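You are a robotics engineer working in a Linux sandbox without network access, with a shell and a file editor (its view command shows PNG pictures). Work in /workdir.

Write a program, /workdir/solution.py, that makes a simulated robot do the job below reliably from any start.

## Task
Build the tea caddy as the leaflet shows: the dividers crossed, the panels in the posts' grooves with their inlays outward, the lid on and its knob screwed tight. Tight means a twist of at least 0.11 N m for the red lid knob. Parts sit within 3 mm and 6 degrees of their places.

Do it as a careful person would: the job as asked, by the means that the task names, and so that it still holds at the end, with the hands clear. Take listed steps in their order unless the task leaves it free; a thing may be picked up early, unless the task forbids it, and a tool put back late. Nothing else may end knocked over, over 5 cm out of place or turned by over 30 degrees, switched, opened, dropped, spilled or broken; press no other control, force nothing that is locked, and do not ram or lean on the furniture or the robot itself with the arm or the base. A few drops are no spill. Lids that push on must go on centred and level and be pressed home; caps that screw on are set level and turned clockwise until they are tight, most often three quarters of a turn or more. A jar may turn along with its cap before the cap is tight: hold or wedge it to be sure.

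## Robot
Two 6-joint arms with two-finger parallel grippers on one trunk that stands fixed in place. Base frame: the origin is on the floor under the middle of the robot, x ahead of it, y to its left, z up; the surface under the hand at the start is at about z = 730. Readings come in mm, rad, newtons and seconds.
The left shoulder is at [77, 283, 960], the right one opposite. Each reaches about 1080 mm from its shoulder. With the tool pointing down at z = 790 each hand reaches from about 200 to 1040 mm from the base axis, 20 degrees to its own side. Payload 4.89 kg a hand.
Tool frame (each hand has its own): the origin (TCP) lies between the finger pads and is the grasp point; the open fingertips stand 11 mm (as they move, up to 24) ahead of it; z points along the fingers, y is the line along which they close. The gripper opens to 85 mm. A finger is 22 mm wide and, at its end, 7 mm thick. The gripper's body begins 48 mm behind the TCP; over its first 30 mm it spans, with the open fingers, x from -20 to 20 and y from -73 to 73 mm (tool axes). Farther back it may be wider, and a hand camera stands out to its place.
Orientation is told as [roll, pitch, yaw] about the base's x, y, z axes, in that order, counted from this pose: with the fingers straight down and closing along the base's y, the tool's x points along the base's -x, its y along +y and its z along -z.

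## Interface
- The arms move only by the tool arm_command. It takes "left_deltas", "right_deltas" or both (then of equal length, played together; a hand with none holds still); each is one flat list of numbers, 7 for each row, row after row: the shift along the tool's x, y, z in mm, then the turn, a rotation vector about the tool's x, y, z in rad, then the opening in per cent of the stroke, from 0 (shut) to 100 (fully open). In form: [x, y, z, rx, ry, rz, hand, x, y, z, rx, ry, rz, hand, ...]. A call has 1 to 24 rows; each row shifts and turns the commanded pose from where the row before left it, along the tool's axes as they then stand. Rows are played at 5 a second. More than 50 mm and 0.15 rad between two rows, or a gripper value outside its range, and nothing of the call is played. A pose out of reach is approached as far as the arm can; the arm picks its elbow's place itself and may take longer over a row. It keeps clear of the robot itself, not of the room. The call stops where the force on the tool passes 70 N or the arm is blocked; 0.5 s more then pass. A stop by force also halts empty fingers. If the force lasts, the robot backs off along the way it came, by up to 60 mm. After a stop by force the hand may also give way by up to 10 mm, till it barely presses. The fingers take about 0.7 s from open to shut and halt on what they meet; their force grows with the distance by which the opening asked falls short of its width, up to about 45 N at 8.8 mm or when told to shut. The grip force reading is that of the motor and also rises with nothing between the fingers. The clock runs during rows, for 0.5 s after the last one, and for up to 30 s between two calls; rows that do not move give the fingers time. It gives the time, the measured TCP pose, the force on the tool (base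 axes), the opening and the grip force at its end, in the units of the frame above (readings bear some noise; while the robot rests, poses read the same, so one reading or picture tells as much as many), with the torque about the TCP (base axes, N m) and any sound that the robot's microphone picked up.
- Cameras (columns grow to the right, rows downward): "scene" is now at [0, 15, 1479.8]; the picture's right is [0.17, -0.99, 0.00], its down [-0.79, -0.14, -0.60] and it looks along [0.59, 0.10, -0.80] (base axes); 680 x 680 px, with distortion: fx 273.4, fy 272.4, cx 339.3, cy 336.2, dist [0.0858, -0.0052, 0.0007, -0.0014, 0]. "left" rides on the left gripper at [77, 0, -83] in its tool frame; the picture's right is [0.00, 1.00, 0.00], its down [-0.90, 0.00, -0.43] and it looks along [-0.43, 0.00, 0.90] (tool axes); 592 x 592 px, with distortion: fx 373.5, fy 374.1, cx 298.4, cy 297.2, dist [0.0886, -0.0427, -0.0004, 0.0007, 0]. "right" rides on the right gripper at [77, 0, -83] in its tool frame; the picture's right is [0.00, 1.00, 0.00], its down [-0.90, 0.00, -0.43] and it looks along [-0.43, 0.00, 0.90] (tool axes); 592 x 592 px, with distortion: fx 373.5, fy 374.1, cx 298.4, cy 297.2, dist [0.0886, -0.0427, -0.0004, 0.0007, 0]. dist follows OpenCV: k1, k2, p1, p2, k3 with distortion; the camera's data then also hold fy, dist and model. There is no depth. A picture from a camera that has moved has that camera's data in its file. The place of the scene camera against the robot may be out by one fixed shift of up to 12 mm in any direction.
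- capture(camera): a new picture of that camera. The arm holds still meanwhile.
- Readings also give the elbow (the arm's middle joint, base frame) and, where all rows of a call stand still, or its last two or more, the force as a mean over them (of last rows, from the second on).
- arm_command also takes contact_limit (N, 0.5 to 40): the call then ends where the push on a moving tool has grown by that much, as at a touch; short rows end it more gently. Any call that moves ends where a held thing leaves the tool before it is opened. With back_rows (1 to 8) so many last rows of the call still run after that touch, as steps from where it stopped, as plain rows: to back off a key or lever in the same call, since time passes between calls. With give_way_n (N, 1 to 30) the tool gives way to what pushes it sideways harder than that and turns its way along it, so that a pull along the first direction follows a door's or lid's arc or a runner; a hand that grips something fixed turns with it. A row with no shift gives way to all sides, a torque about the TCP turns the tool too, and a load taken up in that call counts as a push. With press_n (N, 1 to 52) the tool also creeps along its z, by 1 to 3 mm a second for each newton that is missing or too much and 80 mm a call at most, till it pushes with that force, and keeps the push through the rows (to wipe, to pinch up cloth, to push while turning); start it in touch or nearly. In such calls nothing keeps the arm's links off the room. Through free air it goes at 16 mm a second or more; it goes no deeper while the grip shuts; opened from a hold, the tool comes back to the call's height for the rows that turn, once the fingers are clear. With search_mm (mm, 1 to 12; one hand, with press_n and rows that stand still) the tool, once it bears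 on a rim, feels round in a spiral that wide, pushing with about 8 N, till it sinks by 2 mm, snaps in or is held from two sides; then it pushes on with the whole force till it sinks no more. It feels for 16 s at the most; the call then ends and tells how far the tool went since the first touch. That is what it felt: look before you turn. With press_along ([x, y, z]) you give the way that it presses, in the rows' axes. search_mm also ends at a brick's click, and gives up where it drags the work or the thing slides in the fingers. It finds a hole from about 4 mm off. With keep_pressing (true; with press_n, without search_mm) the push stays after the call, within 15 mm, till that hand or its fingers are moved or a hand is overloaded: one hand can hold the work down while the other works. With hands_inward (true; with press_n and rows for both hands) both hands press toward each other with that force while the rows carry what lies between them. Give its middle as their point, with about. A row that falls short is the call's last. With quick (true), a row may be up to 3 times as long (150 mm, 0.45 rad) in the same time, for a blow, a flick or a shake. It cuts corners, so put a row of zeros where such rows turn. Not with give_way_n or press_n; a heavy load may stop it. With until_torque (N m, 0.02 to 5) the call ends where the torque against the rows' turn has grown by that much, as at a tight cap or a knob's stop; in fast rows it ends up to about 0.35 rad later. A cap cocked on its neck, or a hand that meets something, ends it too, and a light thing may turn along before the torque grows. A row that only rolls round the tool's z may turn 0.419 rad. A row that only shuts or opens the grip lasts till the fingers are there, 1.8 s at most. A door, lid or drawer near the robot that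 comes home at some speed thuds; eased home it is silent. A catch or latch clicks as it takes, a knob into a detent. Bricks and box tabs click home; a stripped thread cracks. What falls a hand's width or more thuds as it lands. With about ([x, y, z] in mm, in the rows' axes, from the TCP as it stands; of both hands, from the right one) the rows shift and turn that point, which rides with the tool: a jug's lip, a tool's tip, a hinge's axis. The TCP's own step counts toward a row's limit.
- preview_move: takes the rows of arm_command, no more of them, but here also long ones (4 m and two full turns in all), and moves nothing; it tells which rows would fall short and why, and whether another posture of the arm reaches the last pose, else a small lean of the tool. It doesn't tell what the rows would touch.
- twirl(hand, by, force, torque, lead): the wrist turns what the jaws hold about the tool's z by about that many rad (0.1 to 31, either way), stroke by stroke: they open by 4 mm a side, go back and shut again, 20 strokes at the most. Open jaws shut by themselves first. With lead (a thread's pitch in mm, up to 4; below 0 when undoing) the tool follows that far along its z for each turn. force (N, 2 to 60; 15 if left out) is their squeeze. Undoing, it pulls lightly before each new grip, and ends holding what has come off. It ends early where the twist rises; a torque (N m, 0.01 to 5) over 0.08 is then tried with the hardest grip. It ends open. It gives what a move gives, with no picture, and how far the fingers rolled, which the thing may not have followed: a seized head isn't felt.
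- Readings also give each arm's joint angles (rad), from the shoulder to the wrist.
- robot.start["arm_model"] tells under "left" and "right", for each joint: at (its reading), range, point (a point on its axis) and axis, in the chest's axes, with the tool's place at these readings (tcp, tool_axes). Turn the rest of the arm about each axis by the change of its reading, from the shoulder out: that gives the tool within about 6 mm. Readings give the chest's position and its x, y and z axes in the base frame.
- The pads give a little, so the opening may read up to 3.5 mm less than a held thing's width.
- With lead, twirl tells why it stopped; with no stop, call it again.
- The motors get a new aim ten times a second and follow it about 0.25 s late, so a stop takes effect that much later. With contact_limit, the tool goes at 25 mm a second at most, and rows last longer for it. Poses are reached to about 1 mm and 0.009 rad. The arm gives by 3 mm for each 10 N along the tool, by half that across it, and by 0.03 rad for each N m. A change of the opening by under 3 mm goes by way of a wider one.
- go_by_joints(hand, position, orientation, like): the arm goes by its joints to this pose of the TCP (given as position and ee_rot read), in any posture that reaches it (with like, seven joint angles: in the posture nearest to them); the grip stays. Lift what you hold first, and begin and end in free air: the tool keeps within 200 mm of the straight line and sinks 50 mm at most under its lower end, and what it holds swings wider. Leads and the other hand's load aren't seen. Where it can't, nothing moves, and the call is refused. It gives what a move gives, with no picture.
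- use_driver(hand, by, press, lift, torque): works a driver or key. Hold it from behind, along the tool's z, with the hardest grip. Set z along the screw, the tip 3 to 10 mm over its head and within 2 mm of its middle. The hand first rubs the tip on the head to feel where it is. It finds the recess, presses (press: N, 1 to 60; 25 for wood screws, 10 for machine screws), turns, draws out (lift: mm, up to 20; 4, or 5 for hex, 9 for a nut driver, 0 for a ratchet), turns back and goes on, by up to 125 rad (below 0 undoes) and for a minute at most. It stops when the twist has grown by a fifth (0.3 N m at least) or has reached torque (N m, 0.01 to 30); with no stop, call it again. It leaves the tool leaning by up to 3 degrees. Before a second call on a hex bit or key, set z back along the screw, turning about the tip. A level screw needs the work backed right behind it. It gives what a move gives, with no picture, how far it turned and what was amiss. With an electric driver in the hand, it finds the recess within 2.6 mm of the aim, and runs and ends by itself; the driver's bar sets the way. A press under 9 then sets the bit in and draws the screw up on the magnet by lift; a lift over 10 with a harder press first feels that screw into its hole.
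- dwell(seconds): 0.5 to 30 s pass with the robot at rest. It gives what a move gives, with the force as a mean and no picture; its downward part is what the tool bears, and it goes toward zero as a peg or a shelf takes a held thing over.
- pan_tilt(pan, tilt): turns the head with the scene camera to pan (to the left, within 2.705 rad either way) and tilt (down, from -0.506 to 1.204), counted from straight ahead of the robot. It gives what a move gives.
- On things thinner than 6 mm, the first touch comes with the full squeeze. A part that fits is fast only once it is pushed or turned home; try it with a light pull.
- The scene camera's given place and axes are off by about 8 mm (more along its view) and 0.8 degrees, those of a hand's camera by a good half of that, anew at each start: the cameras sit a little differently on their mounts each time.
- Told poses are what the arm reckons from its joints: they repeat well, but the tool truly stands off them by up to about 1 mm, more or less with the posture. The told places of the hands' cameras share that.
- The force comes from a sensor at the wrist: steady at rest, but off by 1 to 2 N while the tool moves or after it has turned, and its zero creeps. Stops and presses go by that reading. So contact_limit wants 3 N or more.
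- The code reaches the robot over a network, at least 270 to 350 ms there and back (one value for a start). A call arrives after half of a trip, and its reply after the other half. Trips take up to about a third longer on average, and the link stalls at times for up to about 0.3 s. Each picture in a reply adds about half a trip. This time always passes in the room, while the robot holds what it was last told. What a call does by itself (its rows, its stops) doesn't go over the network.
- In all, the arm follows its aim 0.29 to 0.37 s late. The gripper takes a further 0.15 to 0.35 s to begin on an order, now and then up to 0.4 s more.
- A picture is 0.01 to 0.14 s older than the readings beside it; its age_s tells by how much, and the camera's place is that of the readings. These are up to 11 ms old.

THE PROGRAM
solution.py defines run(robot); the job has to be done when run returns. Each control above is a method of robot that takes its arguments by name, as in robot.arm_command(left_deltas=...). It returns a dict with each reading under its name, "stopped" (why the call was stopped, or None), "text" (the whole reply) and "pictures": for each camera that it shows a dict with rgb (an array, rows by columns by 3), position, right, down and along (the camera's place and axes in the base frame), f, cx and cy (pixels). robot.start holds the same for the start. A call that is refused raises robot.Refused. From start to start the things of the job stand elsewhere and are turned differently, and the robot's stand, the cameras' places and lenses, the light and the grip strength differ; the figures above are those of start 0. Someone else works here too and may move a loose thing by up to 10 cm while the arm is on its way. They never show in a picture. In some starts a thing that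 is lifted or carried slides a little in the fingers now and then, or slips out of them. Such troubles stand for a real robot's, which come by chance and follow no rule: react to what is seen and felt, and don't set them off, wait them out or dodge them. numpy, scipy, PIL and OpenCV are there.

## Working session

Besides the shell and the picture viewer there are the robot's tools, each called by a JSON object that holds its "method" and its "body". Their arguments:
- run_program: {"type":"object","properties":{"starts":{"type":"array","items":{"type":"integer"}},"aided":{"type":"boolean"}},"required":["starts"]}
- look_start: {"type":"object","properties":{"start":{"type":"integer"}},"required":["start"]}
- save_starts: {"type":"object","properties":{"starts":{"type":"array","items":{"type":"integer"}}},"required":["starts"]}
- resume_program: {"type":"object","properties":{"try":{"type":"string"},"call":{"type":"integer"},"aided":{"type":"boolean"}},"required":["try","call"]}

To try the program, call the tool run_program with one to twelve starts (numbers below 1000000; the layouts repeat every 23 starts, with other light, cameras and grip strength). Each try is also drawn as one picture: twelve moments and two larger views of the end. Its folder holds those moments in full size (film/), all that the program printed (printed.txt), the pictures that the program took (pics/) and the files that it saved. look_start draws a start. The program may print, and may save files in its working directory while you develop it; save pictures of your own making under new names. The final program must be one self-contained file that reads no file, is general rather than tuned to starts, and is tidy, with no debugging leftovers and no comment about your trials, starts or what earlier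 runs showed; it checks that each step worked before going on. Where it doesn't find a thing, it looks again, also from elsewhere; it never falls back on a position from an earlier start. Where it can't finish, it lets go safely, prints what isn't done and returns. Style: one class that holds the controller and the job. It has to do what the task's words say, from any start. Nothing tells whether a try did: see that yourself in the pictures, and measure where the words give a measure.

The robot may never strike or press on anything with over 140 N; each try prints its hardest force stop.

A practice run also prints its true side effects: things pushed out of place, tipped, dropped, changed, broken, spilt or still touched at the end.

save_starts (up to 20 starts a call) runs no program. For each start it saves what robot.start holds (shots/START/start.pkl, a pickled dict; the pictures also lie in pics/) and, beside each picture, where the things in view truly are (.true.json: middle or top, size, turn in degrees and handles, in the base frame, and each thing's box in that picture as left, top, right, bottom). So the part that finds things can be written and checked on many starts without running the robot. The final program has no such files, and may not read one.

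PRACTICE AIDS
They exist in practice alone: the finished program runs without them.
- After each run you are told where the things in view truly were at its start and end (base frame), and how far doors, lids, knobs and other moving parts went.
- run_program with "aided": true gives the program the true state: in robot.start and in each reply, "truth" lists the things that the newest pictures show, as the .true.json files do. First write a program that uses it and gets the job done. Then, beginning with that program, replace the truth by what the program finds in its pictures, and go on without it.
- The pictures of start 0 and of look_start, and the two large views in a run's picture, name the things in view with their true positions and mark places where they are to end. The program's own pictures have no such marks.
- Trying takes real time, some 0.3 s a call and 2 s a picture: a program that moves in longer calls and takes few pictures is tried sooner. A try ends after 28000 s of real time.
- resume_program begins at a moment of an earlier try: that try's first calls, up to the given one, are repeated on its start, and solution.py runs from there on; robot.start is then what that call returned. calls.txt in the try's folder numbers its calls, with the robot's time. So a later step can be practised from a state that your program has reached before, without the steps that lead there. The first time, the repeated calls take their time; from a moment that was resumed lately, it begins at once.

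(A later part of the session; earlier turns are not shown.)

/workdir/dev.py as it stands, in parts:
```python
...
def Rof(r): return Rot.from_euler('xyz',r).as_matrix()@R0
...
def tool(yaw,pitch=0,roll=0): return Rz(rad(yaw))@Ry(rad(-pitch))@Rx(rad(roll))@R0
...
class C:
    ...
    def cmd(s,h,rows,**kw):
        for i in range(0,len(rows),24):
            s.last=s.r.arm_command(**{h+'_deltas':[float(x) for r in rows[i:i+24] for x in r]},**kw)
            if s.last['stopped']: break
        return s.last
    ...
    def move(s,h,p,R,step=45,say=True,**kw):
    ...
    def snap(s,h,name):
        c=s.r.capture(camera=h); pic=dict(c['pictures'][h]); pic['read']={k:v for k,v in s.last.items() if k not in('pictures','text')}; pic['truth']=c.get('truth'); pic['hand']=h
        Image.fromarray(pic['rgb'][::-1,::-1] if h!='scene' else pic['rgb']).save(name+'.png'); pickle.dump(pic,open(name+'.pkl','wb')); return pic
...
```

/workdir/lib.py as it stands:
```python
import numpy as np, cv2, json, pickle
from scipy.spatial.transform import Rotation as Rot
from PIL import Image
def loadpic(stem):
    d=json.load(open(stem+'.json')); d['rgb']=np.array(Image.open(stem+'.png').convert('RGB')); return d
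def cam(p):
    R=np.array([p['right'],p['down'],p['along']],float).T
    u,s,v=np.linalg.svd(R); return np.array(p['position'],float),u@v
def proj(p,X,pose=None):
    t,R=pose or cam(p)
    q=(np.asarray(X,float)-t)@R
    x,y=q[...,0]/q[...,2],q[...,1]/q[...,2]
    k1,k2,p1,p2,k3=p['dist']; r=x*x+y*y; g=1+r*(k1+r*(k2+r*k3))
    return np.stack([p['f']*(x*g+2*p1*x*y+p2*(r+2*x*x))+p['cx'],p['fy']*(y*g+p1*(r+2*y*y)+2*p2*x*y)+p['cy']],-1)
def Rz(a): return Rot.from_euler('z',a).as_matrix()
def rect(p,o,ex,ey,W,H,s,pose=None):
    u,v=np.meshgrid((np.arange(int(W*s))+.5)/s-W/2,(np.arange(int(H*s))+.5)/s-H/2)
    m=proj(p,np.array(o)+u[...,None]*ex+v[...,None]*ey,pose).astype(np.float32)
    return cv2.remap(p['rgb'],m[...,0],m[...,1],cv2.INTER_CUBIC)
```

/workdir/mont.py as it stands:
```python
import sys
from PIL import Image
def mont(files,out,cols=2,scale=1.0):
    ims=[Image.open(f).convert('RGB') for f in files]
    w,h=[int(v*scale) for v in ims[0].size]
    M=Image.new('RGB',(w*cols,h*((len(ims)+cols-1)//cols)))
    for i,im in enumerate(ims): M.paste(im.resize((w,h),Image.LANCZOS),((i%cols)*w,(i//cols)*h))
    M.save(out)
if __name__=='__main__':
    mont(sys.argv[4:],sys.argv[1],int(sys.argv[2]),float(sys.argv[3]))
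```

{"method": "run_program", "body": {"starts": [1], "aided": true}}

```text
start 1: the program ran to its end; ended at 230 s after 106 calls; force stops 0; side effects: caddy post is still touched; picture: runs/005_start1/film.png
truly, at the start (base frame, mm): grooved corner post middle [628.0, -35.0, 772.0], turned -1.0 degrees; inlaid side panel middle [824.0, 371.0, 767.0], turned -135.0 degrees; slotted divider middle [923.0, 470.0, 759.0], turned -135.0 degrees; grooved corner post middle [719.0, 356.0, 763.0], turned -164.0 degrees; inlaid side panel middle [872.0, 323.0, 767.0], turned -135.0 degrees; slotted divider middle [971.0, 422.0, 759.0], turned -135.0 degrees; grooved corner post middle [556.0, 229.0, 763.0], turned -72.0 degrees; inlaid side panel middle [920.0, 275.0, 767.0], turned -135.0 degrees; slotted divider middle [1019.0, 374.0, 759.0], turned -135.0 degrees; grooved corner post middle [713.0, -85.0, 750.0], turned -118.0 degrees; inlaid side panel middle [968.0, 227.0, 767.0], turned -135.0 degrees; slotted divider middle [1067.0, 326.0, 759.0], turned -135.0 degrees; veneered caddy lid middle [532.0, 80.0, 756.0], turned -141.0 degrees; red lid knob middle [408.0, -161.0, 745.0], turned 99.0 degrees; caddy leaflet middle [973.0, -123.0, 863.0], turned -124.0 degrees; caddy base middle [739.0, 194.0, 749.0], turned -135.0 degrees
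truly, at the end (base frame, mm): grooved corner post middle [628.0, -35.0, 772.0], turned -1.0 degrees; inlaid side panel middle [824.0, 371.0, 767.0], turned -135.0 degrees; slotted divider middle [923.0, 470.0, 759.0], turned -135.0 degrees; grooved corner post middle [719.0, 356.0, 763.0], turned -164.0 degrees; inlaid side panel middle [872.0, 323.0, 767.0], turned -135.0 degrees; slotted divider middle [971.0, 422.0, 759.0], turned -135.0 degrees; grooved corner post middle [601.0, 72.0, 1079.0], turned -180.0 degrees; inlaid side panel middle [920.0, 275.0, 767.0], turned -135.0 degrees; slotted divider middle [1019.0, 374.0, 759.0], turned -135.0 degrees; grooved corner post middle [713.0, -85.0, 750.0], turned -118.0 degrees; inlaid side panel middle [968.0, 227.0, 767.0], turned -135.0 degrees; slotted divider middle [1067.0, 326.0, 759.0], turned -135.0 degrees; veneered caddy lid middle [599.0, 87.0, 756.0], turned -135.0 degrees; red lid knob middle [408.0, -161.0, 745.0], turned 99.0 degrees; caddy base middle [739.0, 194.0, 749.0], turned -135.0 degrees; caddy parts board middle [767.0, 166.0, 740.0], turned -135.0 degrees
F [-0.1, -0.1, 0.2] None
left to [ 600.  100. 1050.] err [0.4 0.2 0.5] [0.003 0.    0.   ] d 611 rho 1.89 F [-2.9, 1.5, -1.4] None
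left to [ 600.  100. 1050.] err [0.1 0.2 0.4] [-0.005  0.001  0.   ] d 611 rho -2.04 F [4.1, -1.4, 1.2] None
right to [ 600. -200. 1050.] err [ 0.8 -0.3  0.1] [ 0.004 -0.002  0.004] d 515 rho 1.74 F [1.2, 4.1, 4.2] None
left to [ 600.  350. 1000.] err [1.  0.  0.7] [ 0.005 -0.003 -0.003] d 512 rho -0.12 F [-0.1, -0.7, -0.2] None
right to [ 600. -150.  950.] err [ 0.3  0.2 -0.6] [ 0.002 -0.    -0.004] d 541 rho -0.24 F [-0.1, 0.4, -0.1] None
right to [712.6 -84.8 829.5] err [-0.8  0.5 -0.4] [-0.005  0.006  0.007] d 631 rho -0.78 F [0.0, -0.1, -1.5] None
right to [712.8 -85.4 829.5] err [ 0.  -0.2 -0. ] [ 0.001 -0.008 -0.005] d 631 rho 0.79 F [0.7, 1.5, 2.6] None
right to [706.4 -97.4 828.3] err [ 0.4  0.1 -0.1] [0.003 0.004 0.001] d 582 rho -2.30 F [-0.6, -1.5, -6.7] None
right to [700.8 -78.  828.3] err [ 0.3 -0.6  0.3] [-0.004 -0.004  0.002] d 599 rho 2.27 F [1.1, 1.8, 5.1] None
right to [ 411.8 -160.4  815.5] err [-0.5  0.4  0.5] [ 0.002  0.003 -0.007] d 331 rho -0.17 F [0.6, 0.5, -0.1] None
right to [ 408.3 -162.7  815.6] err [ 0.5 -0.2 -0.1] [0.003 0.    0.005] d 318 rho 1.45 F [0.8, 1.9, 4.5] None
right to [ 407.7 -159.3  815.6] err [ 0.4 -0.7  0.3] [-0.005 -0.001 -0.   ] d 338 rho -1.79 F [0.1, -1.4, -4.1] None
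right to [500.   0. 950.] err [-1.1 -0.1  0.4] [ 0.003 -0.003  0.002] d 545 rho -0.54 F [0.0, 0.2, -0.2] None
right to [518.3  68.9 871.6] err [ 0.9 -0.6 -0.1] [ 0.002  0.006 -0.005] d 577 rho 0.06 F [0.1, 0.8, 1.8] None
right to [555.   51.6 867.1] err [0.3 0.4 0.5] [-0.001 -0.006 -0.001] d 588 rho 1.75 F [1.0, 2.4, 4.9] None
right to [548.2  60.  850.5] err [-0.1 -0.2 -1. ] [-0.002  0.004  0.002] d 582 rho -1.33 F [-0.3, -2.0, -3.9] None
right to [532.  80. 850.] err [-0.8  0.1  0.5] [0.003 0.003 0.   ] d 589 rho 0.06 F [0.2, 1.0, 1.4] None
right to [532.  80. 778.] err [ 0.3  0.1 -0.4] [ 0.002 -0.005 -0.002] d 578 rho 0.06 F [-0.2, 0.3, 0.0] None
grip 0 0.0 32.0 [0.0, 0.0, 0.0] None
right to [532.  80. 900.] err [ 0.4  0.  -0.1] [-0.003 -0.001 -0.002] d 603 rho 0.06 F [-0.1, 0.0, -0.1] None
right to [ 600.  -50. 1080.] err [1.3 0.2 0. ] [0.004 0.005 0.002] d 651 rho 1.18 F [0.6, 0.9, 2.3] None
left to [ 600.   101.9 1093.8] err [ 0.7 -0.1 -0.8] [0.005 0.002 0.003] d 501 rho -1.72 F [6.1, 0.2, 0.7] None
right to [ 600.  -50. 1080.] err [-0.1 -1.2  0.8] [ 0.001 -0.004 -0.   ] d 539 rho 1.40 F [1.0, 2.3, 2.3] None
```

```bash
cd /workdir; d=runs/005_start1; head -75 $d/printed.txt; python3 mont.py m1.png 3 1 $d/post0.png $d/post1.png $d/post4.png $d/post_pre.png $d/post_held.png $d/hp1.png; python3 mont.py m2.png 3 1 $d/hp2.png $d/hp3.png $d/hp4.png $d/hp5.png $d/hp6.png $d/hp7.png; python3 mont.py m3.png 3 1 $d/lie0.png $d/lie1.png $d/lie3.png $d/knob0.png $d/knob1.png $d/knob2.png $d/lid0.png $d/lid2.png $d/lid_pre.png
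```

```text
right to [ 550. -300. 1000.] err [ 0.  -0.1 -0.5] [ 0.004 -0.004  0.   ] d 478 rho 0.03 F [-0.4, 0.2, -0.7] None
left to [717.4 172.4 899.7] err [-0.1  1.4  0.5] [-0.002 -0.001 -0.001] d 617 rho 0.95 F [-1.9, 0.4, -0.3] None
left to [760.6 172.4 899.7] err [ 0.9 -0.7  0.9] [-0.     0.002  0.004] d 657 rho 2.51 F [-4.6, 1.2, -0.4] None
left to [717.4 215.6 899.7] err [-0.5  0.2  0.1] [ 0.    -0.002 -0.006] d 603 rho -0.68 F [2.1, -0.8, 0.7] None
left to [760.6 215.6 899.7] err [0.1 0.3 0.7] [ 0.    -0.     0.004] d 644 rho -2.26 F [3.6, -1.8, 1.1] None
left to [739.  176.7 853.4] err [ 0.2  0.5 -0.5] [-0.001 -0.002  0.001] d 648 rho -1.32 F [2.7, -1.2, 0.9] None
left to [764.7 194.  851.5] err [-0.1 -0.4 -0.1] [ 0.007 -0.001 -0.   ] d 732 rho 0.11 F [-0.5, -1.0, -0.3] None
left to [768.9 148.9 860.7] err [-0.2 -0.1  0.1] [-0.008  0.003 -0.003] d 750 rho 1.88 F [-4.3, 1.3, -0.6] None
left to [672.2 249.6 964. ] err [-0.3 -0.2  0.5] [ 0.006 -0.003  0.003] d 558 rho -0.04 F [0.7, -0.3, -0.3] None
left to [739. 194. 880.] err [ 0.  -1.2  0.1] [-0.001  0.004  0.002] d 624 rho 0.92 F [-2.4, 0.9, -0.6] None
left to [739. 194. 880.] err [-0.3  0.3  0.4] [-0.001  0.001  0.002] d 624 rho 0.92 F [-1.6, 0.3, -0.2] None
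left to [739. 194. 880.] err [ 0.3  0.3 -0.3] [-0.    -0.004 -0.006] d 624 rho 0.92 F [-2.1, 0.9, -0.5] None
left to [739. 194. 880.] err [ 0.3  0.3 -0.3] [-0.001 -0.004  0.004] d 624 rho 0.92 F [-1.8, 0.4, -0.4] None
left to [739.3 194.  880. ] err [-0.9  0.   0.6] [-0.001  0.004  0.004] d 625 rho 0.92 F [-2.2, 0.4, -0.7] None
left to [739.6 194.  880. ] err [ 0.8 -0.8  0. ] [-0.001  0.004 -0.007] d 625 rho 0.92 F [-1.9, 0.6, -0.7] None
left to [739.9 194.  880. ] err [-0.9  0.4 -0.4] [-0.001 -0.004  0.004] d 625 rho 0.92 F [-2.1, 0.5, -0.3] None
left to [739.6 194.  880. ] err [0.5 0.4 0.8] [-0.001 -0.004  0.004] d 625 rho 0.92 F [-2.1, 0.7, -0.7] None
left to [739.3 194.  880. ] err [ 0.  -0.9 -0.2] [ 0.008  0.005 -0.006] d 625 rho 0.92 F [-1.6, 0.8, -0.7] None
left to [739. 194. 880.] err [ 0.2  0.2 -0.6] [-0.001  0.004  0.004] d 624 rho 0.92 F [-1.5, 0.3, -0.5] None
time: 52.3
left_position: [739.2, 194.2, 879.4]
left_ee_rot: [0.002, 0.004, 0.789]
left_force: [-1.5, 0.3, -0.5]
left_wrist_torque: [0.0, -0.23, -0.05]
left_finger_gap: 85.0
left_gripper_force: 0.0
left_joint angles: [0.133, 0.642, 0.0, 1.4, 2.039, 1.569, 0.92]
left_elbow: [311.9, 380.2, 1300.1]
right_position: [550.1, -299.8, 999.6]
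right_ee_rot: [0.0, 0.0, 0.0]
right_force: [0.0, 0.2, -0.3]
right_wrist_torque: [-0.04, -0.01, -0.01]
right_finger_gap: 85.0
right_gripper_force: 0.1
right_joint angles: [-0.028, 0.051, 0.0, 1.894, 1.944, 1.571, -0.03]
right_elbow: [80.9, -413.9, 1383.9]
left joints allow a turn about the tool's z of: [3.84, -2.094]
chest position: [-0.0, 0.1, 960.0]
chest axes: [[1.0, 0.0, 0.0], [0.0, 1.0, 0.0], [0.0, 0.0, 1.0]]
head pan, tilt: [0.024, 0.866]
left to [556.5 227.4 845. ] err [ 0.3  0.9 -1.2] [-0.002 -0.004 -0.005] d 434 rho -1.14 F [2.4, -1.1, 1.2] None
left to [557.6 229.5 845. ] err [0.1 0.2 0.1] [ 0.001 -0.004  0.002] d 435 rho 0.43 F [-1.5, 0.0, 0.0] None
left to [555.5 230.6 845. ] err [-0.3 -0.5 -0.1] [-0.001  0.002  0.   ] d 432 rho 1.99 F [-3.2, 1.0, -1.0] None
left to [554.5 228.1 845. ] err [-0.4  0.2 -0.1] [ 0.004  0.004 -0.   ] d 432 rho -2.50 F [4.4, -1.2, 1.4] None
left to [582.9 237.7 834.7] err [ 0.3 -0.2 -0.1] [-0.002  0.    -0.001] d 532 rho 0.33 F [-1.6, -0.9, -0.1] None
left to [556. 229. 880.] err [-0.1  0.8  0.1] [-0.001 -0.003 -0.   ] d 445 rho 0.43 F [-0.3, 0.0, -0.1] None
grip 45 45.2 0.1 [-0.8, -0.2, -0.4] None
left to [556. 229. 805.] err [-0.6 -0.2  0. ] [-0.002 -0.001 -0.   ] d 423 rho 0.43 F [-0.6, -0.1, 0.3] None
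left to [556. 229. 796.] err [0.5 0.  0.2] [-0.002 -0.001 -0.   ] d 422 rho 0.43 F [-1.1, 0.1, -0.9] None
grip 0 21.8 39.8 [-1.0, 0.3, -0.5] None
left to [556. 229. 900.] err [ 0.2 -0.1 -0.1] [ 0.007  0.002 -0.   ] d 453 rho 0.43 F [-0.9, 0.1, -0.8] None
left to [ 600.  100. 1050.] err [-0.2  0.3  0.6] [-0.005  0.002  0.002] d 611 rho 0.32 F [-0.3, -0.4, -0.6] None
right to [ 600. -200. 1050.] err [ 0.5 -0.2  0.4] [-0.002  0.002  0.001] d 515 rho 1.74 F [0.7, 3.2, 3.9] None
right to [ 600.    19.9 1066.5] err [-0.7 -0.1 -0.1] [-0.002 -0.003 -0.002] d 541 rho 1.24 F [0.9, 3.4, 3.7] None
right to [ 600.  -111.9 1123.8] err [0.4 0.1 0.5] [ 0.007 -0.004 -0.003] d 518 rho 1.76 F [0.9, 3.7, 3.8] None
left to [ 600.  100. 1050.] err [0.4 0.5 0.3] [-0.002 -0.003 -0.004] d 611 rho 1.89 F [-3.0, 0.8, -1.3] None
left to [ 600.  100. 1050.] err [0.5 0.2 0.1] [-0.     0.004  0.002] d 611 rho -1.25 F [3.3, -0.9, 0.7] None
right to [ 600.    48.1 1048.8] err [-0.7 -0.1 -0.4] [-0.004  0.003 -0.002] d 511 rho 1.12 F [1.2, 4.0, 4.0] None
left to [ 600.  100. 1050.] err [0.5 0.3 0.4] [ 0.005  0.002 -0.   ] d 611 rho 0.32 F [-0.1, -0.1, 0.2] None
left to [ 600.  100. 1050.] err [0.4 0.2 0.5] [0.003 0.    0.   ] d 611 rho 1.89 F [-2.9, 1.5, -1.4] None
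left to [ 600.  100. 1050.] err [0.1 0.2 0.4] [-0.005  0.001  0.   ] d 611 rho -2.04 F [4.1, -1.4, 1.2] None
right to [ 600. -200. 1050.] err [ 0.8 -0.3  0.1] [ 0.004 -0.002  0.004] d 515 rho 1.74 F [1.2, 4.1, 4.2] None
left to [ 600.  350. 1000.] err [1.  0.  0.7] [ 0.005 -0.003 -0.003] d 512 rho -0.12 F [-0.1, -0.7, -0.2] None
right to [ 600. -150.  950.] err [ 0.3  0.2 -0.6] [ 0.002 -0.    -0.004] d 541 rho -0.24 F [-0.1, 0.4, -0.1] None
right to [712.6 -84.8 829.5] err [-0.8  0.5 -0.4] [-0.005  0.006  0.007] d 631 rho -0.78 F [0.0, -0.1, -1.5] None
right to [712.8 -85.4 829.5] err [ 0.  -0.2 -0. ] [ 0.001 -0.008 -0.005] d 631 rho 0.79 F [0.7, 1.5, 2.6] None
right to [706.4 -97.4 828.3] err [ 0.4  0.1 -0.1] [0.003 0.004 0.001] d 582 rho -2.30 F [-0.6, -1.5, -6.7] None
right to [700.8 -78.  828.3] err [ 0.3 -0.6  0.3] [-0.004 -0.004  0.002] d 599 rho 2.27 F [1.1, 1.8, 5.1] None
right to [ 411.8 -160.4  815.5] err [-0.5  0.4  0.5] [ 0.002  0.003 -0.007] d 331 rho -0.17 F [0.6, 0.5, -0.1] None
right to [ 408.3 -162.7  815.6] err [ 0.5 -0.2 -0.1] [0.003 0.    0.005] d 318 rho 1.45 F [0.8, 1.9, 4.5] None
right to [ 407.7 -159.3  815.6] err [ 0.4 -0.7  0.3] [-0.005 -0.001 -0.   ] d 338 rho -1.79 F [0.1, -1.4, -4.1] None
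right to [500.   0. 950.] err [-1.1 -0.1  0.4] [ 0.003 -0.003  0.002] d 545 rho -0.54 F [0.0, 0.2, -0.2] None
right to [518.3  68.9 871.6] err [ 0.9 -0.6 -0.1] [ 0.002  0.006 -0.005] d 577 rho 0.06 F [0.1, 0.8, 1.8] None
right to [555.   51.6 867.1] err [0.3 0.4 0.5] [-0.001 -0.006 -0.001] d 588 rho 1.75 F [1.0, 2.4, 4.9] None
right to [548.2  60.  850.5] err [-0.1 -0.2 -1. ] [-0.002  0.004  0.002] d 582 rho -1.33 F [-0.3, -2.0, -3.9] None
```

View /workdir/m1.png

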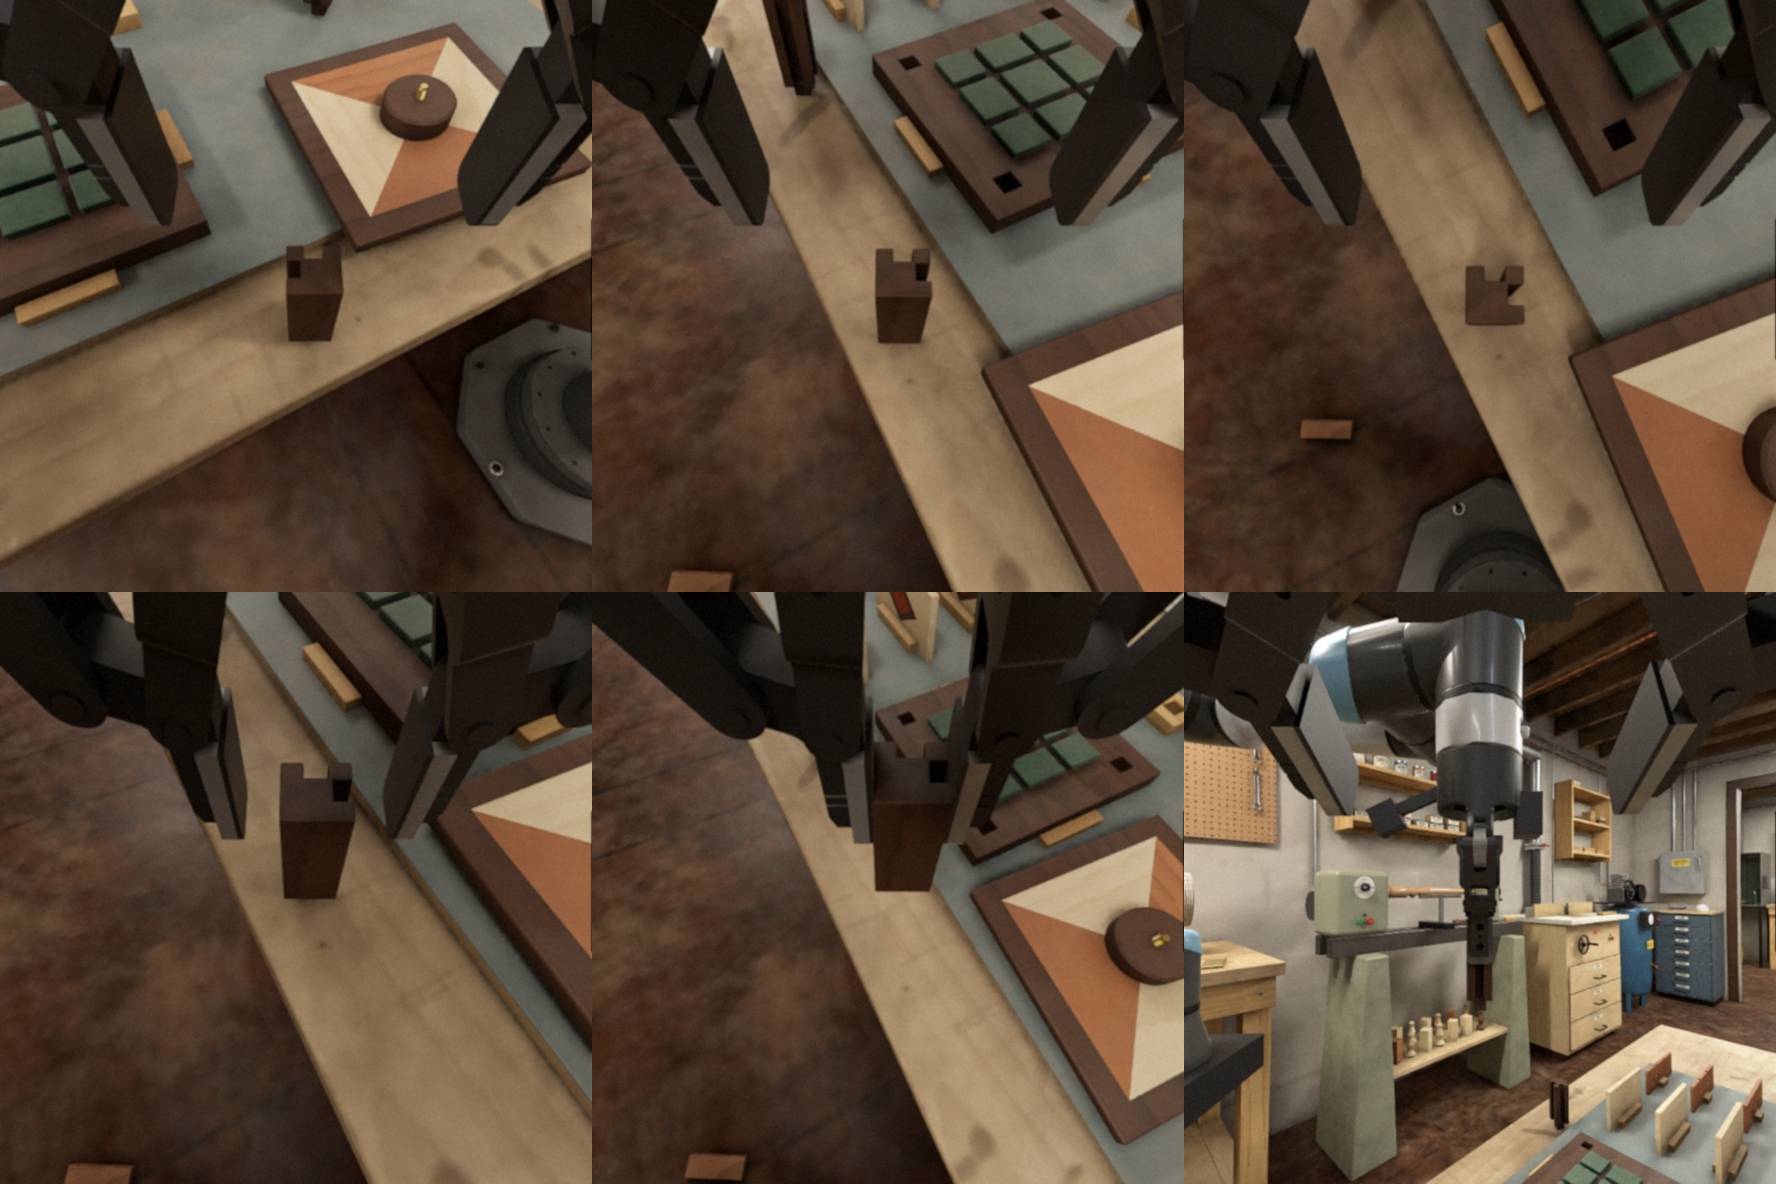

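View /workdir/m2.png

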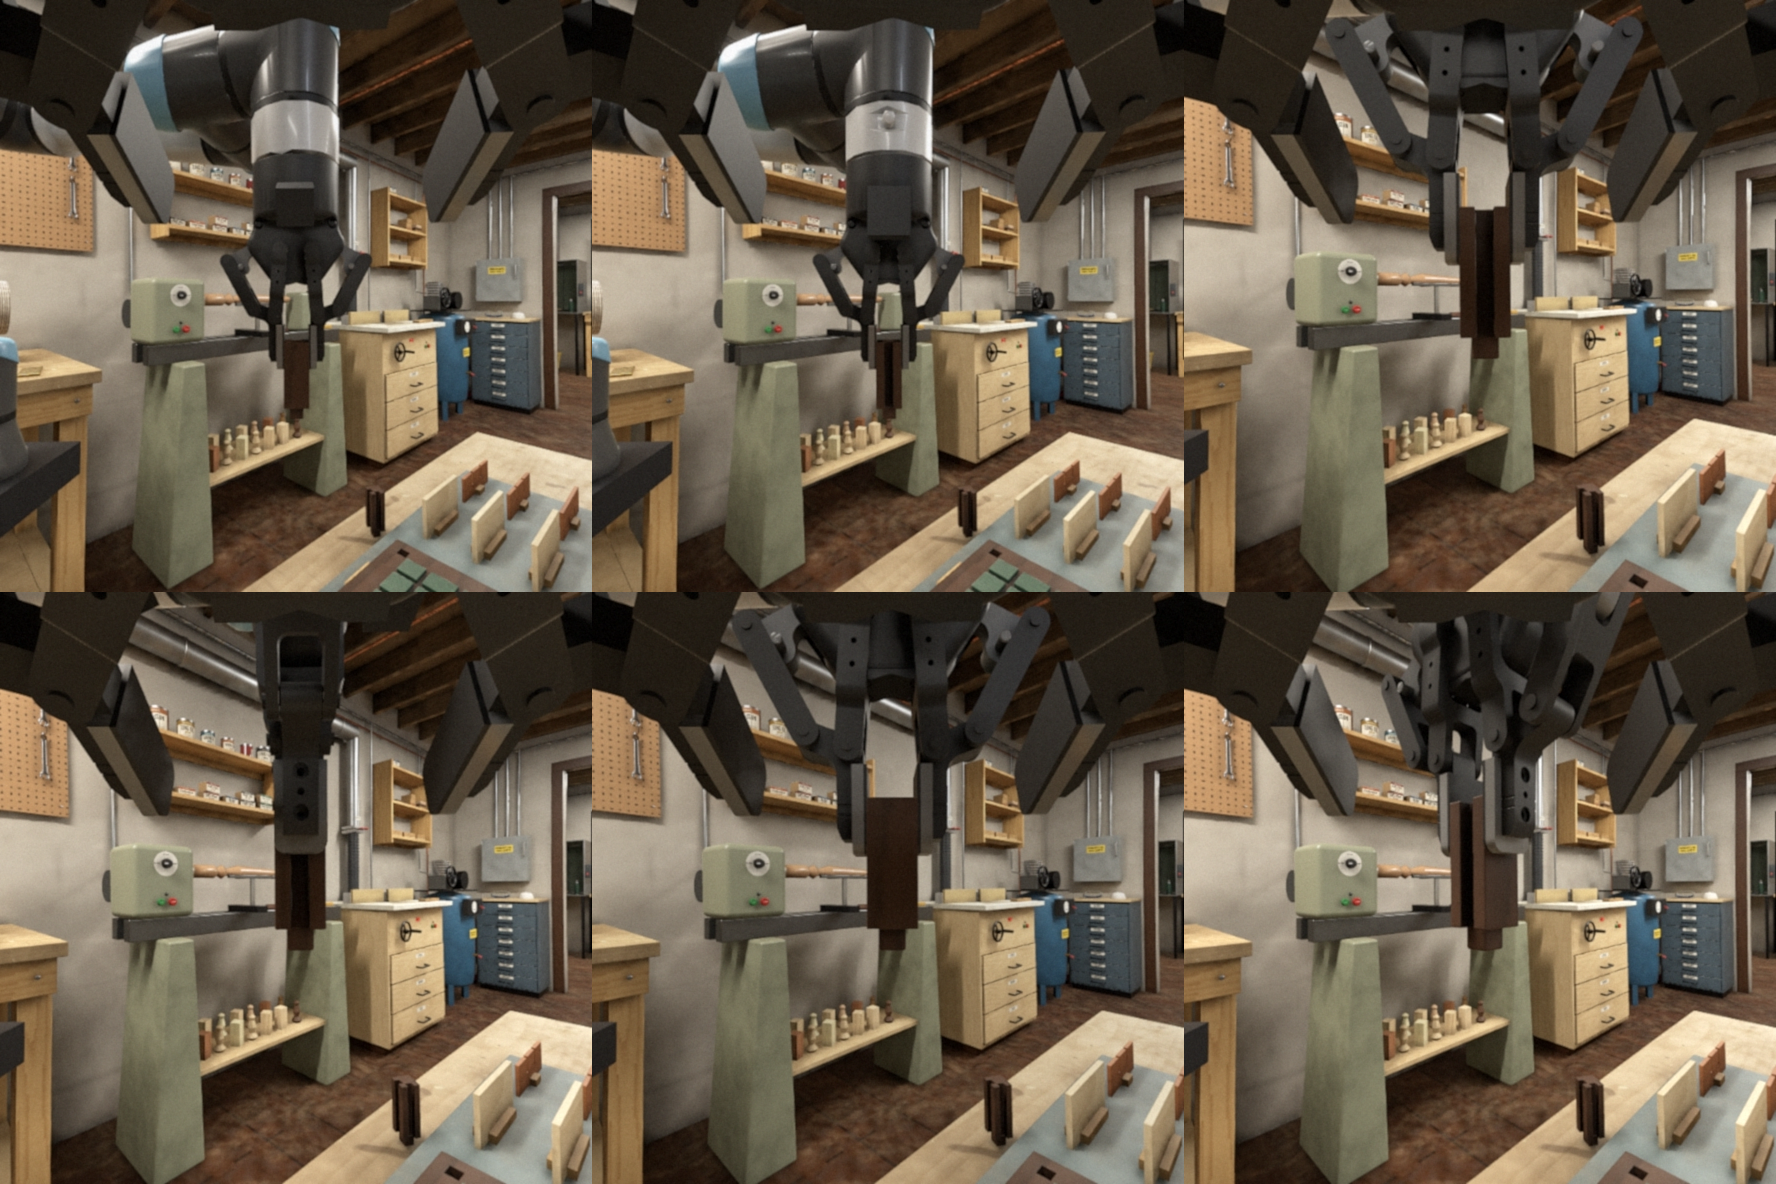

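View /workdir/m3.png

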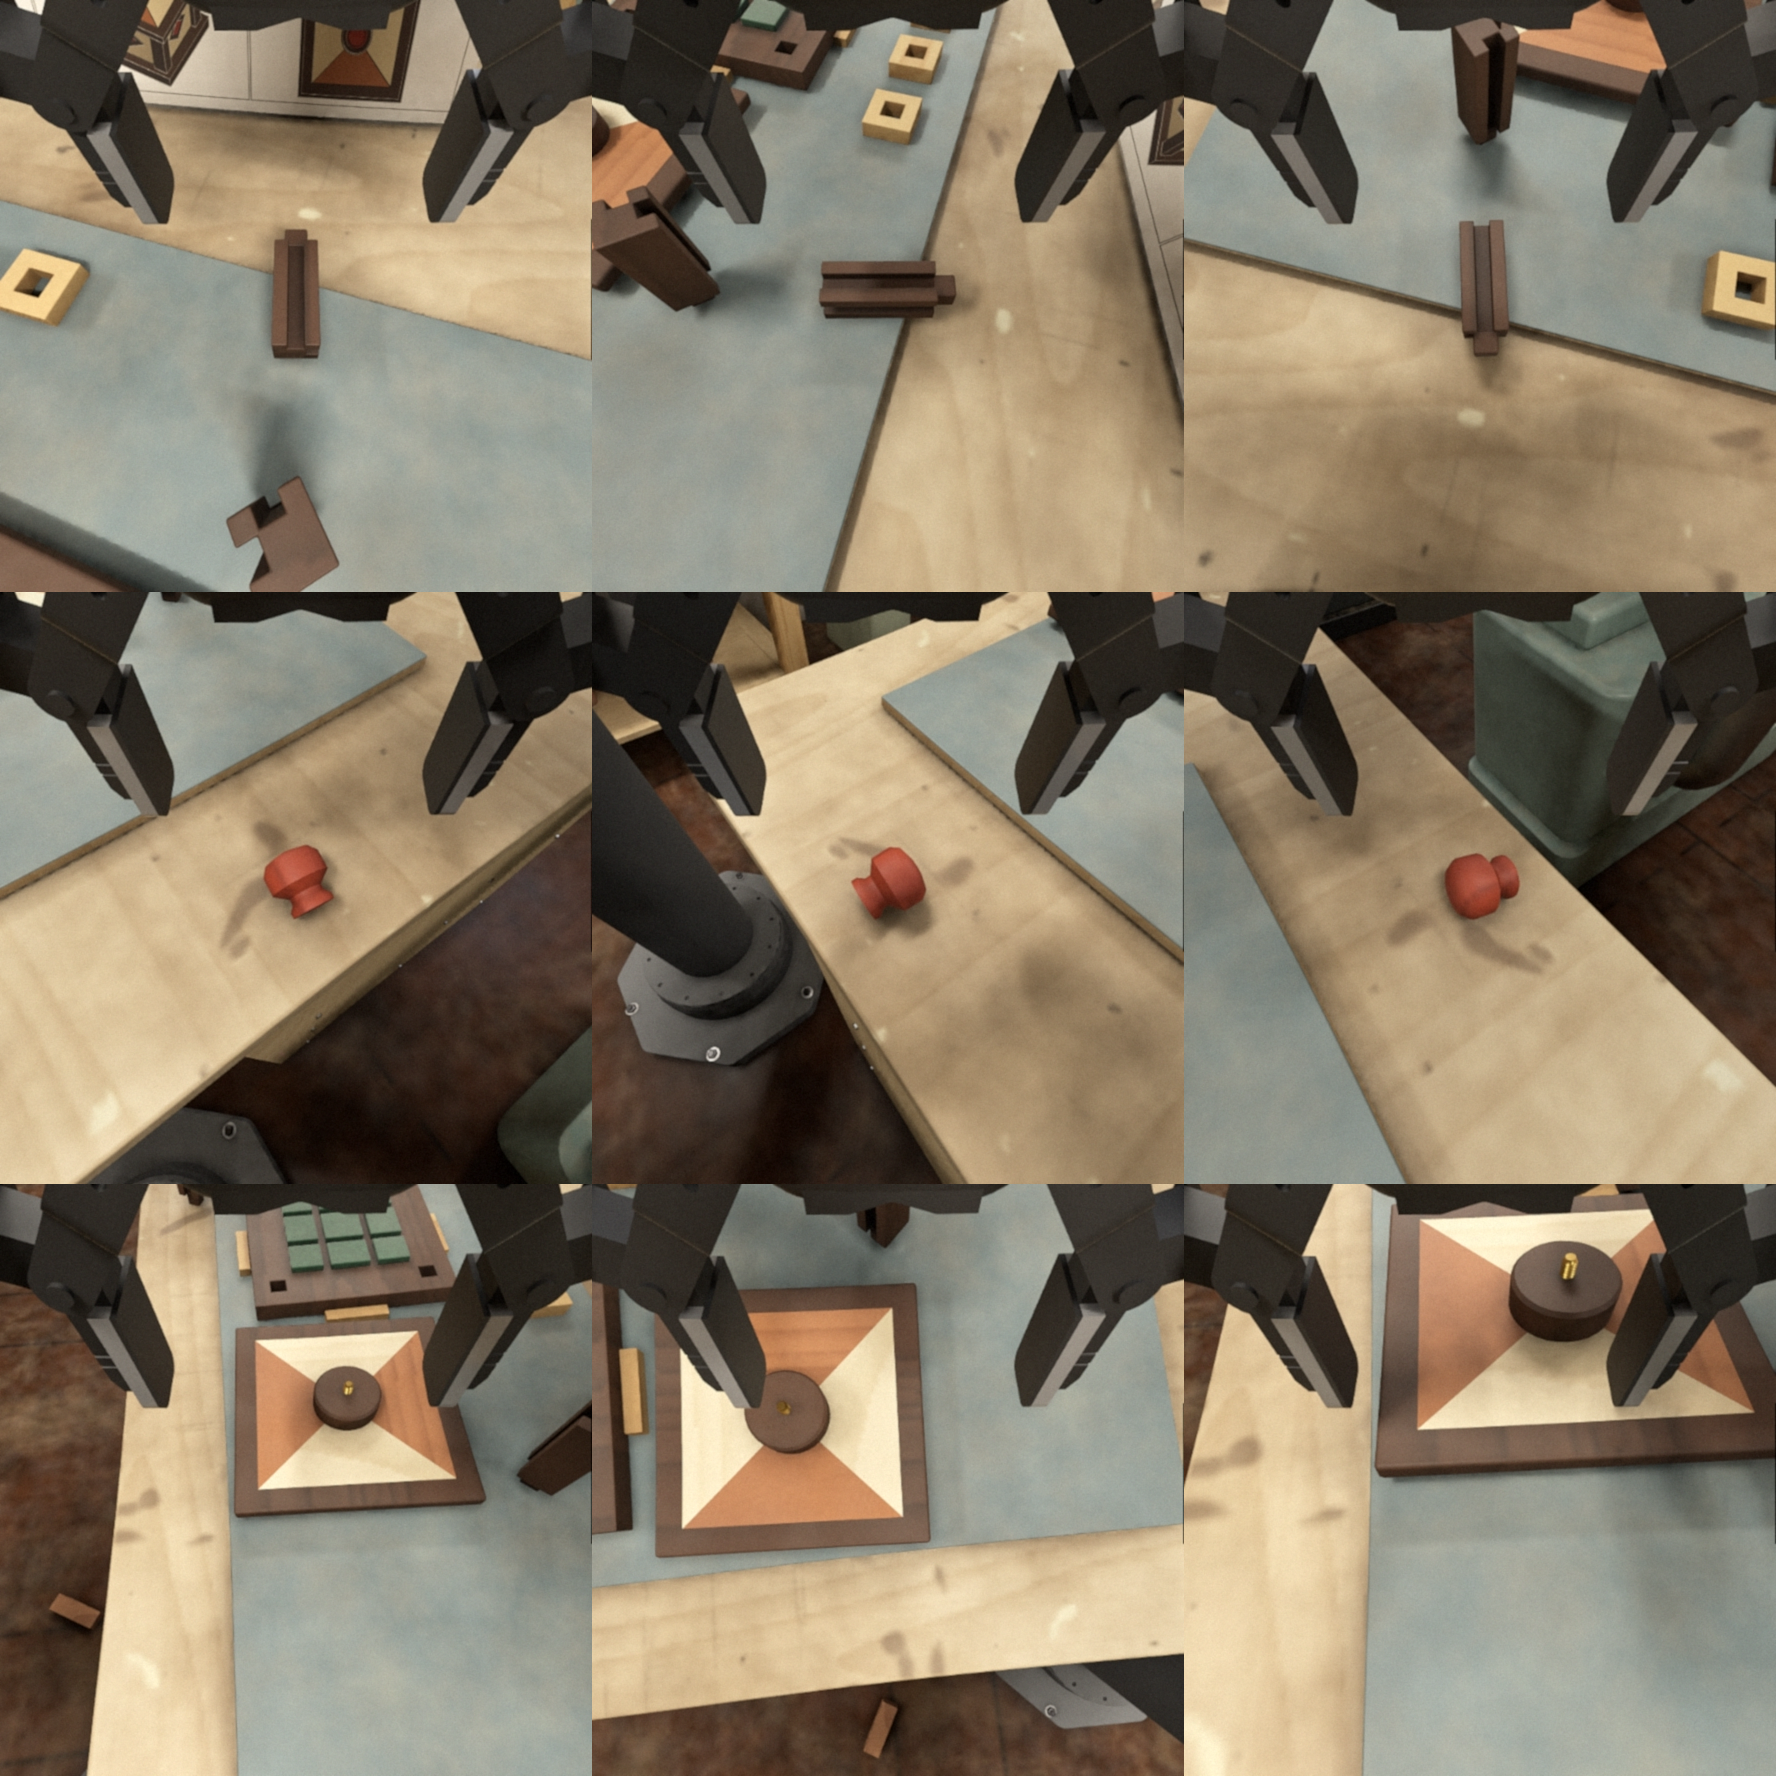

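```bash
cd /workdir; cat > t1.py <<'E'
from lib import *
from dev import *
for n in ['cal%d'%i for i in range(8)]+['post0','post1','post2','post_pre','lie0','lie1']:
    p=pickle.load(open(f'runs/005_start1/{n}.pkl','rb')); h=p['hand']; r=p['read']
    t,R=cam(p); P=np.array(r[h+'_position']); Q=Rof(r[h+'_ee_rot'])
    print(n,np.round(Q.T@(t-P),2),np.round(Rot.from_matrix(Q.T@R).as_euler('xyz'),4),r[h+'_position'],r[h+'_ee_rot'],p['age_s'])
print(p.keys()); print(p['truth'][:2])
E
python3 t1.py
cat > exp.py <<'E'
def run(robot):
    c=C(robot); L='left'
    def rep(tag):
        r=c.last; print(tag,r['time'],r['left_position'],r['left_ee_rot'],r['left_joint angles'],r['left_force'])
    c.move(L,[739,194,880],tool(45)); rep('arr')
    for k in range(3):
        c.last=robot.dwell(seconds=.5); rep('dwell')
    p=c.snap(L,'a0'); print(p['position'],p['down'])
    for k in range(3):
        c.cmd(L,[[0]*6+[100]]); rep('zero')
    for k in range(6):
        c.cmd(L,[[0.3 if k<4 else -0.3]+[0]*5+[100]]); rep('step'); p=c.snap(L,'a%d'%(k+1)); print(p['position'],p['down'])
        c.last=robot.dwell(seconds=.5); rep('dwell')
    for k in range(4):
        c.cmd(L,[[0,0,20*(-1)**k]+[0]*3+[100]]+[[0]*6+[100]]*(k*2)); rep('z'); p=c.snap(L,'b%d'%k); print(p['position'],p['down'])
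        c.last=robot.dwell(seconds=.5); rep('dwell')
    r=robot.capture(camera='left'); print(r.keys()); print(r['pictures']['left'].keys())
    print(robot.preview_move(left_deltas=[-400,0,0,0,0,0,100])['text'])
    print(robot.preview_move(left_deltas=[-40,0,0,0,0,0,100]))
E
cat dev.py exp.py > solution.py
```

```text
cal0 [ 76.72  -0.63 -83.4 ] [-4.4480e-01 -9.0000e-04  1.5712e+00] [717.3, 173.8, 900.2] [-0.002, 0.0, 0.784] 0.023
cal1 [ 77.4    0.25 -83.35] [-0.4443 -0.      1.5712] [761.5, 171.7, 900.6] [0.002, -0.002, 2.36] 0.042
cal2 [ 76.34  -0.12 -83.55] [-4.452e-01 -6.000e-04  1.569e+00] [716.9, 215.8, 899.8] [0.002, -0.002, -0.791] 0.043
cal3 [ 76.37   0.6  -83.5 ] [-4.4430e-01  6.0000e-04  1.5694e+00] [760.7, 215.9, 900.4] [0.0, 0.0, -2.352] 0.043
cal4 [ 76.34   0.46 -83.51] [-4.452e-01 -7.000e-04  1.570e+00] [739.2, 177.2, 852.9] [0.002, 0.269, -1.569] 0.03
cal5 [ 76.94  -0.53 -83.53] [-4.4580e-01 -1.1000e-03  1.5713e+00] [764.6, 193.6, 851.4] [0.007, 0.356, 0.002] 0.037
cal6 [ 77.45  -0.2  -83.88] [-4.4440e-01 -1.1000e-03  1.5705e+00] [768.7, 148.8, 860.8] [0.265, -0.246, 1.567] 0.033
cal7 [ 76.37  -0.51 -83.82] [-4.4580e-01 -1.0000e-03  1.5711e+00] [671.9, 249.4, 964.5] [-0.256, -0.012, 0.003] 0.043
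post0 [ 76.2   -0.11 -83.51] [-4.4320e-01  1.5000e-03  1.5696e+00] [556.8, 228.3, 843.8] [0.003, -0.004, -1.262] 0.026
post1 [ 76.74  -0.44 -83.48] [-0.4448 -0.      1.5715] [557.7, 229.7, 845.1] [0.0, -0.005, 0.316] 0.037
post2 [ 77.35  -0.35 -83.  ] [-4.4490e-01 -1.0000e-03  1.5707e+00] [555.2, 230.1, 844.9] [0.002, 0.0, 1.885] 0.03
post_pre [ 76.43  -0.47 -83.2 ] [-4.4610e-01 -3.0000e-04  1.5701e+00] [555.4, 228.8, 805.0] [-0.002, 0.0, 0.314] 0.032
lie0 [ 76.83  -0.48 -84.77] [-0.4456  0.0046  1.5736] [711.8, -84.3, 829.1] [-0.007, 0.003, -0.482] 0.028
lie1 [ 76.78   0.21 -84.59] [-4.4410e-01 -3.0000e-04  1.5702e+00] [712.8, -85.6, 829.5] [-0.007, -0.005, 1.077] 0.038
dict_keys(['position', 'right', 'down', 'along', 'f', 'cx', 'cy', 'fy', 'dist', 'model', 'age_s', 'rgb', 'read', 'truth', 'hand'])
[{'name': 'grooved corner post', 'centre': [628.0, -35.0, 772.0], 'size': [22.0, 22.0, 66.0], 'yaw': -1.0, 'tilt': 0, 'foot_top_z': [739.0, 805.0]}, {'name': 'inlaid side panel', 'centre': [824.0, 371.0, 767.0], 'size': [109.0, 7.0, 56.0], 'yaw': -135.0, 'tilt': 0, 'foot_top_z': [739.0, 795.0]}]
```

{"method": "run_program", "body": {"starts": [1]}}

```text
start 1: the program ran to its end; ended at 49 s after 41 calls; force stops 0; side effects: none; picture: runs/006_start1/film.png
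truly, at the start (base frame, mm): grooved corner post middle [628.0, -35.0, 772.0], turned -1.0 degrees; inlaid side panel middle [824.0, 371.0, 767.0], turned -135.0 degrees; slotted divider middle [923.0, 470.0, 759.0], turned -135.0 degrees; grooved corner post middle [719.0, 356.0, 763.0], turned -164.0 degrees; inlaid side panel middle [872.0, 323.0, 767.0], turned -135.0 degrees; slotted divider middle [971.0, 422.0, 759.0], turned -135.0 degrees; grooved corner post middle [556.0, 229.0, 763.0], turned -72.0 degrees; inlaid side panel middle [920.0, 275.0, 767.0], turned -135.0 degrees; slotted divider middle [1019.0, 374.0, 759.0], turned -135.0 degrees; grooved corner post middle [713.0, -85.0, 750.0], turned -118.0 degrees; inlaid side panel middle [968.0, 227.0, 767.0], turned -135.0 degrees; slotted divider middle [1067.0, 326.0, 759.0], turned -135.0 degrees; veneered caddy lid middle [532.0, 80.0, 756.0], turned -141.0 degrees; red lid knob middle [408.0, -161.0, 745.0], turned 99.0 degrees; caddy leaflet middle [973.0, -123.0, 863.0], turned -124.0 degrees; caddy base middle [739.0, 194.0, 749.0], turned -135.0 degrees
truly, at the end (base frame, mm): grooved corner post middle [628.0, -35.0, 772.0], turned -1.0 degrees; inlaid side panel middle [824.0, 371.0, 767.0], turned -135.0 degrees; slotted divider middle [923.0, 470.0, 759.0], turned -135.0 degrees; grooved corner post middle [719.0, 356.0, 763.0], turned -164.0 degrees; inlaid side panel middle [872.0, 323.0, 767.0], turned -135.0 degrees; slotted divider middle [971.0, 422.0, 759.0], turned -135.0 degrees; grooved corner post middle [556.0, 229.0, 763.0], turned -72.0 degrees; inlaid side panel middle [920.0, 275.0, 767.0], turned -135.0 degrees; slotted divider middle [1019.0, 374.0, 759.0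], turned -135.0 degrees; grooved corner post middle [713.0, -85.0, 750.0], turned -118.0 degrees; inlaid side panel middle [968.0, 227.0, 767.0], turned -135.0 degrees; slotted divider middle [1067.0, 326.0, 759.0], turned -135.0 degrees; veneered caddy lid middle [532.0, 80.0, 756.0], turned -141.0 degrees; red lid knob middle [408.0, -161.0, 745.0], turned 99.0 degrees; caddy base middle [739.0, 194.0, 749.0], turned -135.0 degrees; caddy parts board middle [767.0, 166.0, 740.0], turned -135.0 degrees
574, 0.918] [-1.7, 0.6, 0.1]
step 23.6 [737.8, 193.0, 879.5] [0.002, -0.001, 0.785] [0.136, 0.641, 0.0, 1.407, 2.046, 1.574, 0.92] [-1.5, 1.1, -0.2]
[683.6 137.9 962.6] [0.638  0.637  0.4329]
dwell 25.6 [737.8, 193.0, 879.6] [0.002, -0.001, 0.785] [0.136, 0.641, 0.0, 1.407, 2.046, 1.574, 0.92] [-1.7, 0.4, -0.3]
step 26.9 [738.8, 194.0, 879.6] [0.002, -0.001, 0.785] [0.134, 0.641, 0.0, 1.403, 2.046, 1.574, 0.92] [-1.8, 0.4, -0.5]
[684.6 138.8 962.9] [0.6377 0.6372 0.4328]
dwell 29.0 [738.6, 193.8, 879.7] [0.002, -0.001, 0.785] [0.134, 0.641, 0.0, 1.405, 2.046, 1.574, 0.92] [-1.9, 0.7, -0.5]
step 30.2 [738.6, 193.8, 879.7] [0.002, -0.001, 0.785] [0.134, 0.641, 0.0, 1.405, 2.046, 1.574, 0.92] [-2.0, 0.9, -0.6]
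[684.6 138.7 962.9] [0.6377 0.6371 0.433 ]
dwell 32.2 [738.6, 193.8, 879.7] [0.002, -0.001, 0.785] [0.134, 0.641, 0.0, 1.405, 2.046, 1.574, 0.92] [-1.9, 0.9, -0.8]
z 33.4 [738.9, 193.5, 859.8] [0.002, -0.001, 0.785] [0.134, 0.665, 0.0, 1.421, 2.086, 1.574, 0.92] [-1.5, 0.2, 0.0]
[684.7 138.4 942.8] [0.6377 0.637  0.433 ]
dwell 35.6 [738.7, 193.5, 859.9] [0.002, -0.001, 0.785] [0.134, 0.663, 0.0, 1.422, 2.086, 1.574, 0.92] [-1.6, -0.1, -0.5]
z 37.3 [738.6, 193.4, 879.8] [0.002, -0.001, 0.785] [0.134, 0.641, 0.0, 1.405, 2.046, 1.574, 0.92] [-1.4, 0.4, -0.6]
[684.3 138.4 962.9] [0.6379 0.637  0.433 ]
dwell 39.3 [738.6, 193.4, 879.7] [0.002, -0.001, 0.785] [0.134, 0.641, 0.0, 1.405, 2.046, 1.574, 0.92] [-1.7, 0.4, -0.6]
z 41.3 [738.7, 193.5, 860.0] [0.002, -0.001, 0.785] [0.134, 0.663, 0.0, 1.422, 2.086, 1.574, 0.92] [-1.8, 0.7, -0.4]
[684.5 138.5 943.1] [0.6379 0.637  0.4328]
dwell 43.4 [738.7, 193.5, 860.0] [0.002, -0.001, 0.785] [0.134, 0.663, 0.0, 1.422, 2.086, 1.574, 0.92] [-1.6, 0.8, -0.5]
z 45.7 [738.5, 193.6, 880.0] [0.002, -0.001, 0.785] [0.134, 0.641, 0.0, 1.405, 2.044, 1.574, 0.92] [-2.2, 0.4, -0.6]
[684.3 138.6 963. ] [0.638  0.6369 0.4328]
dwell 47.8 [738.5, 193.6, 880.1] [0.002, -0.001, 0.785] [0.134, 0.641, 0.0, 1.405, 2.044, 1.574, 0.92] [-2.3, 0.4, -0.8]
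dict_keys(['stopped', 'text', 'taken', 'pictures'])
dict_keys(['position', 'right', 'down', 'along', 'f', 'cx', 'cy', 'fy', 'dist', 'model', 'age_s', 'rgb'])
left hand would fall short: row 1 (row 1: joint 3 at its end (1 is at the shoulder); short by 70.0 mm and 0.0 rad; no clear posture reaches the last pose from here; it does with the tool turned by [0.0, -0.524, 0.0] rad about the base axes)
{'stopped': None, 'text': 'every row is in reach', 'every row is in reach': '', 'pictures': {}}
```

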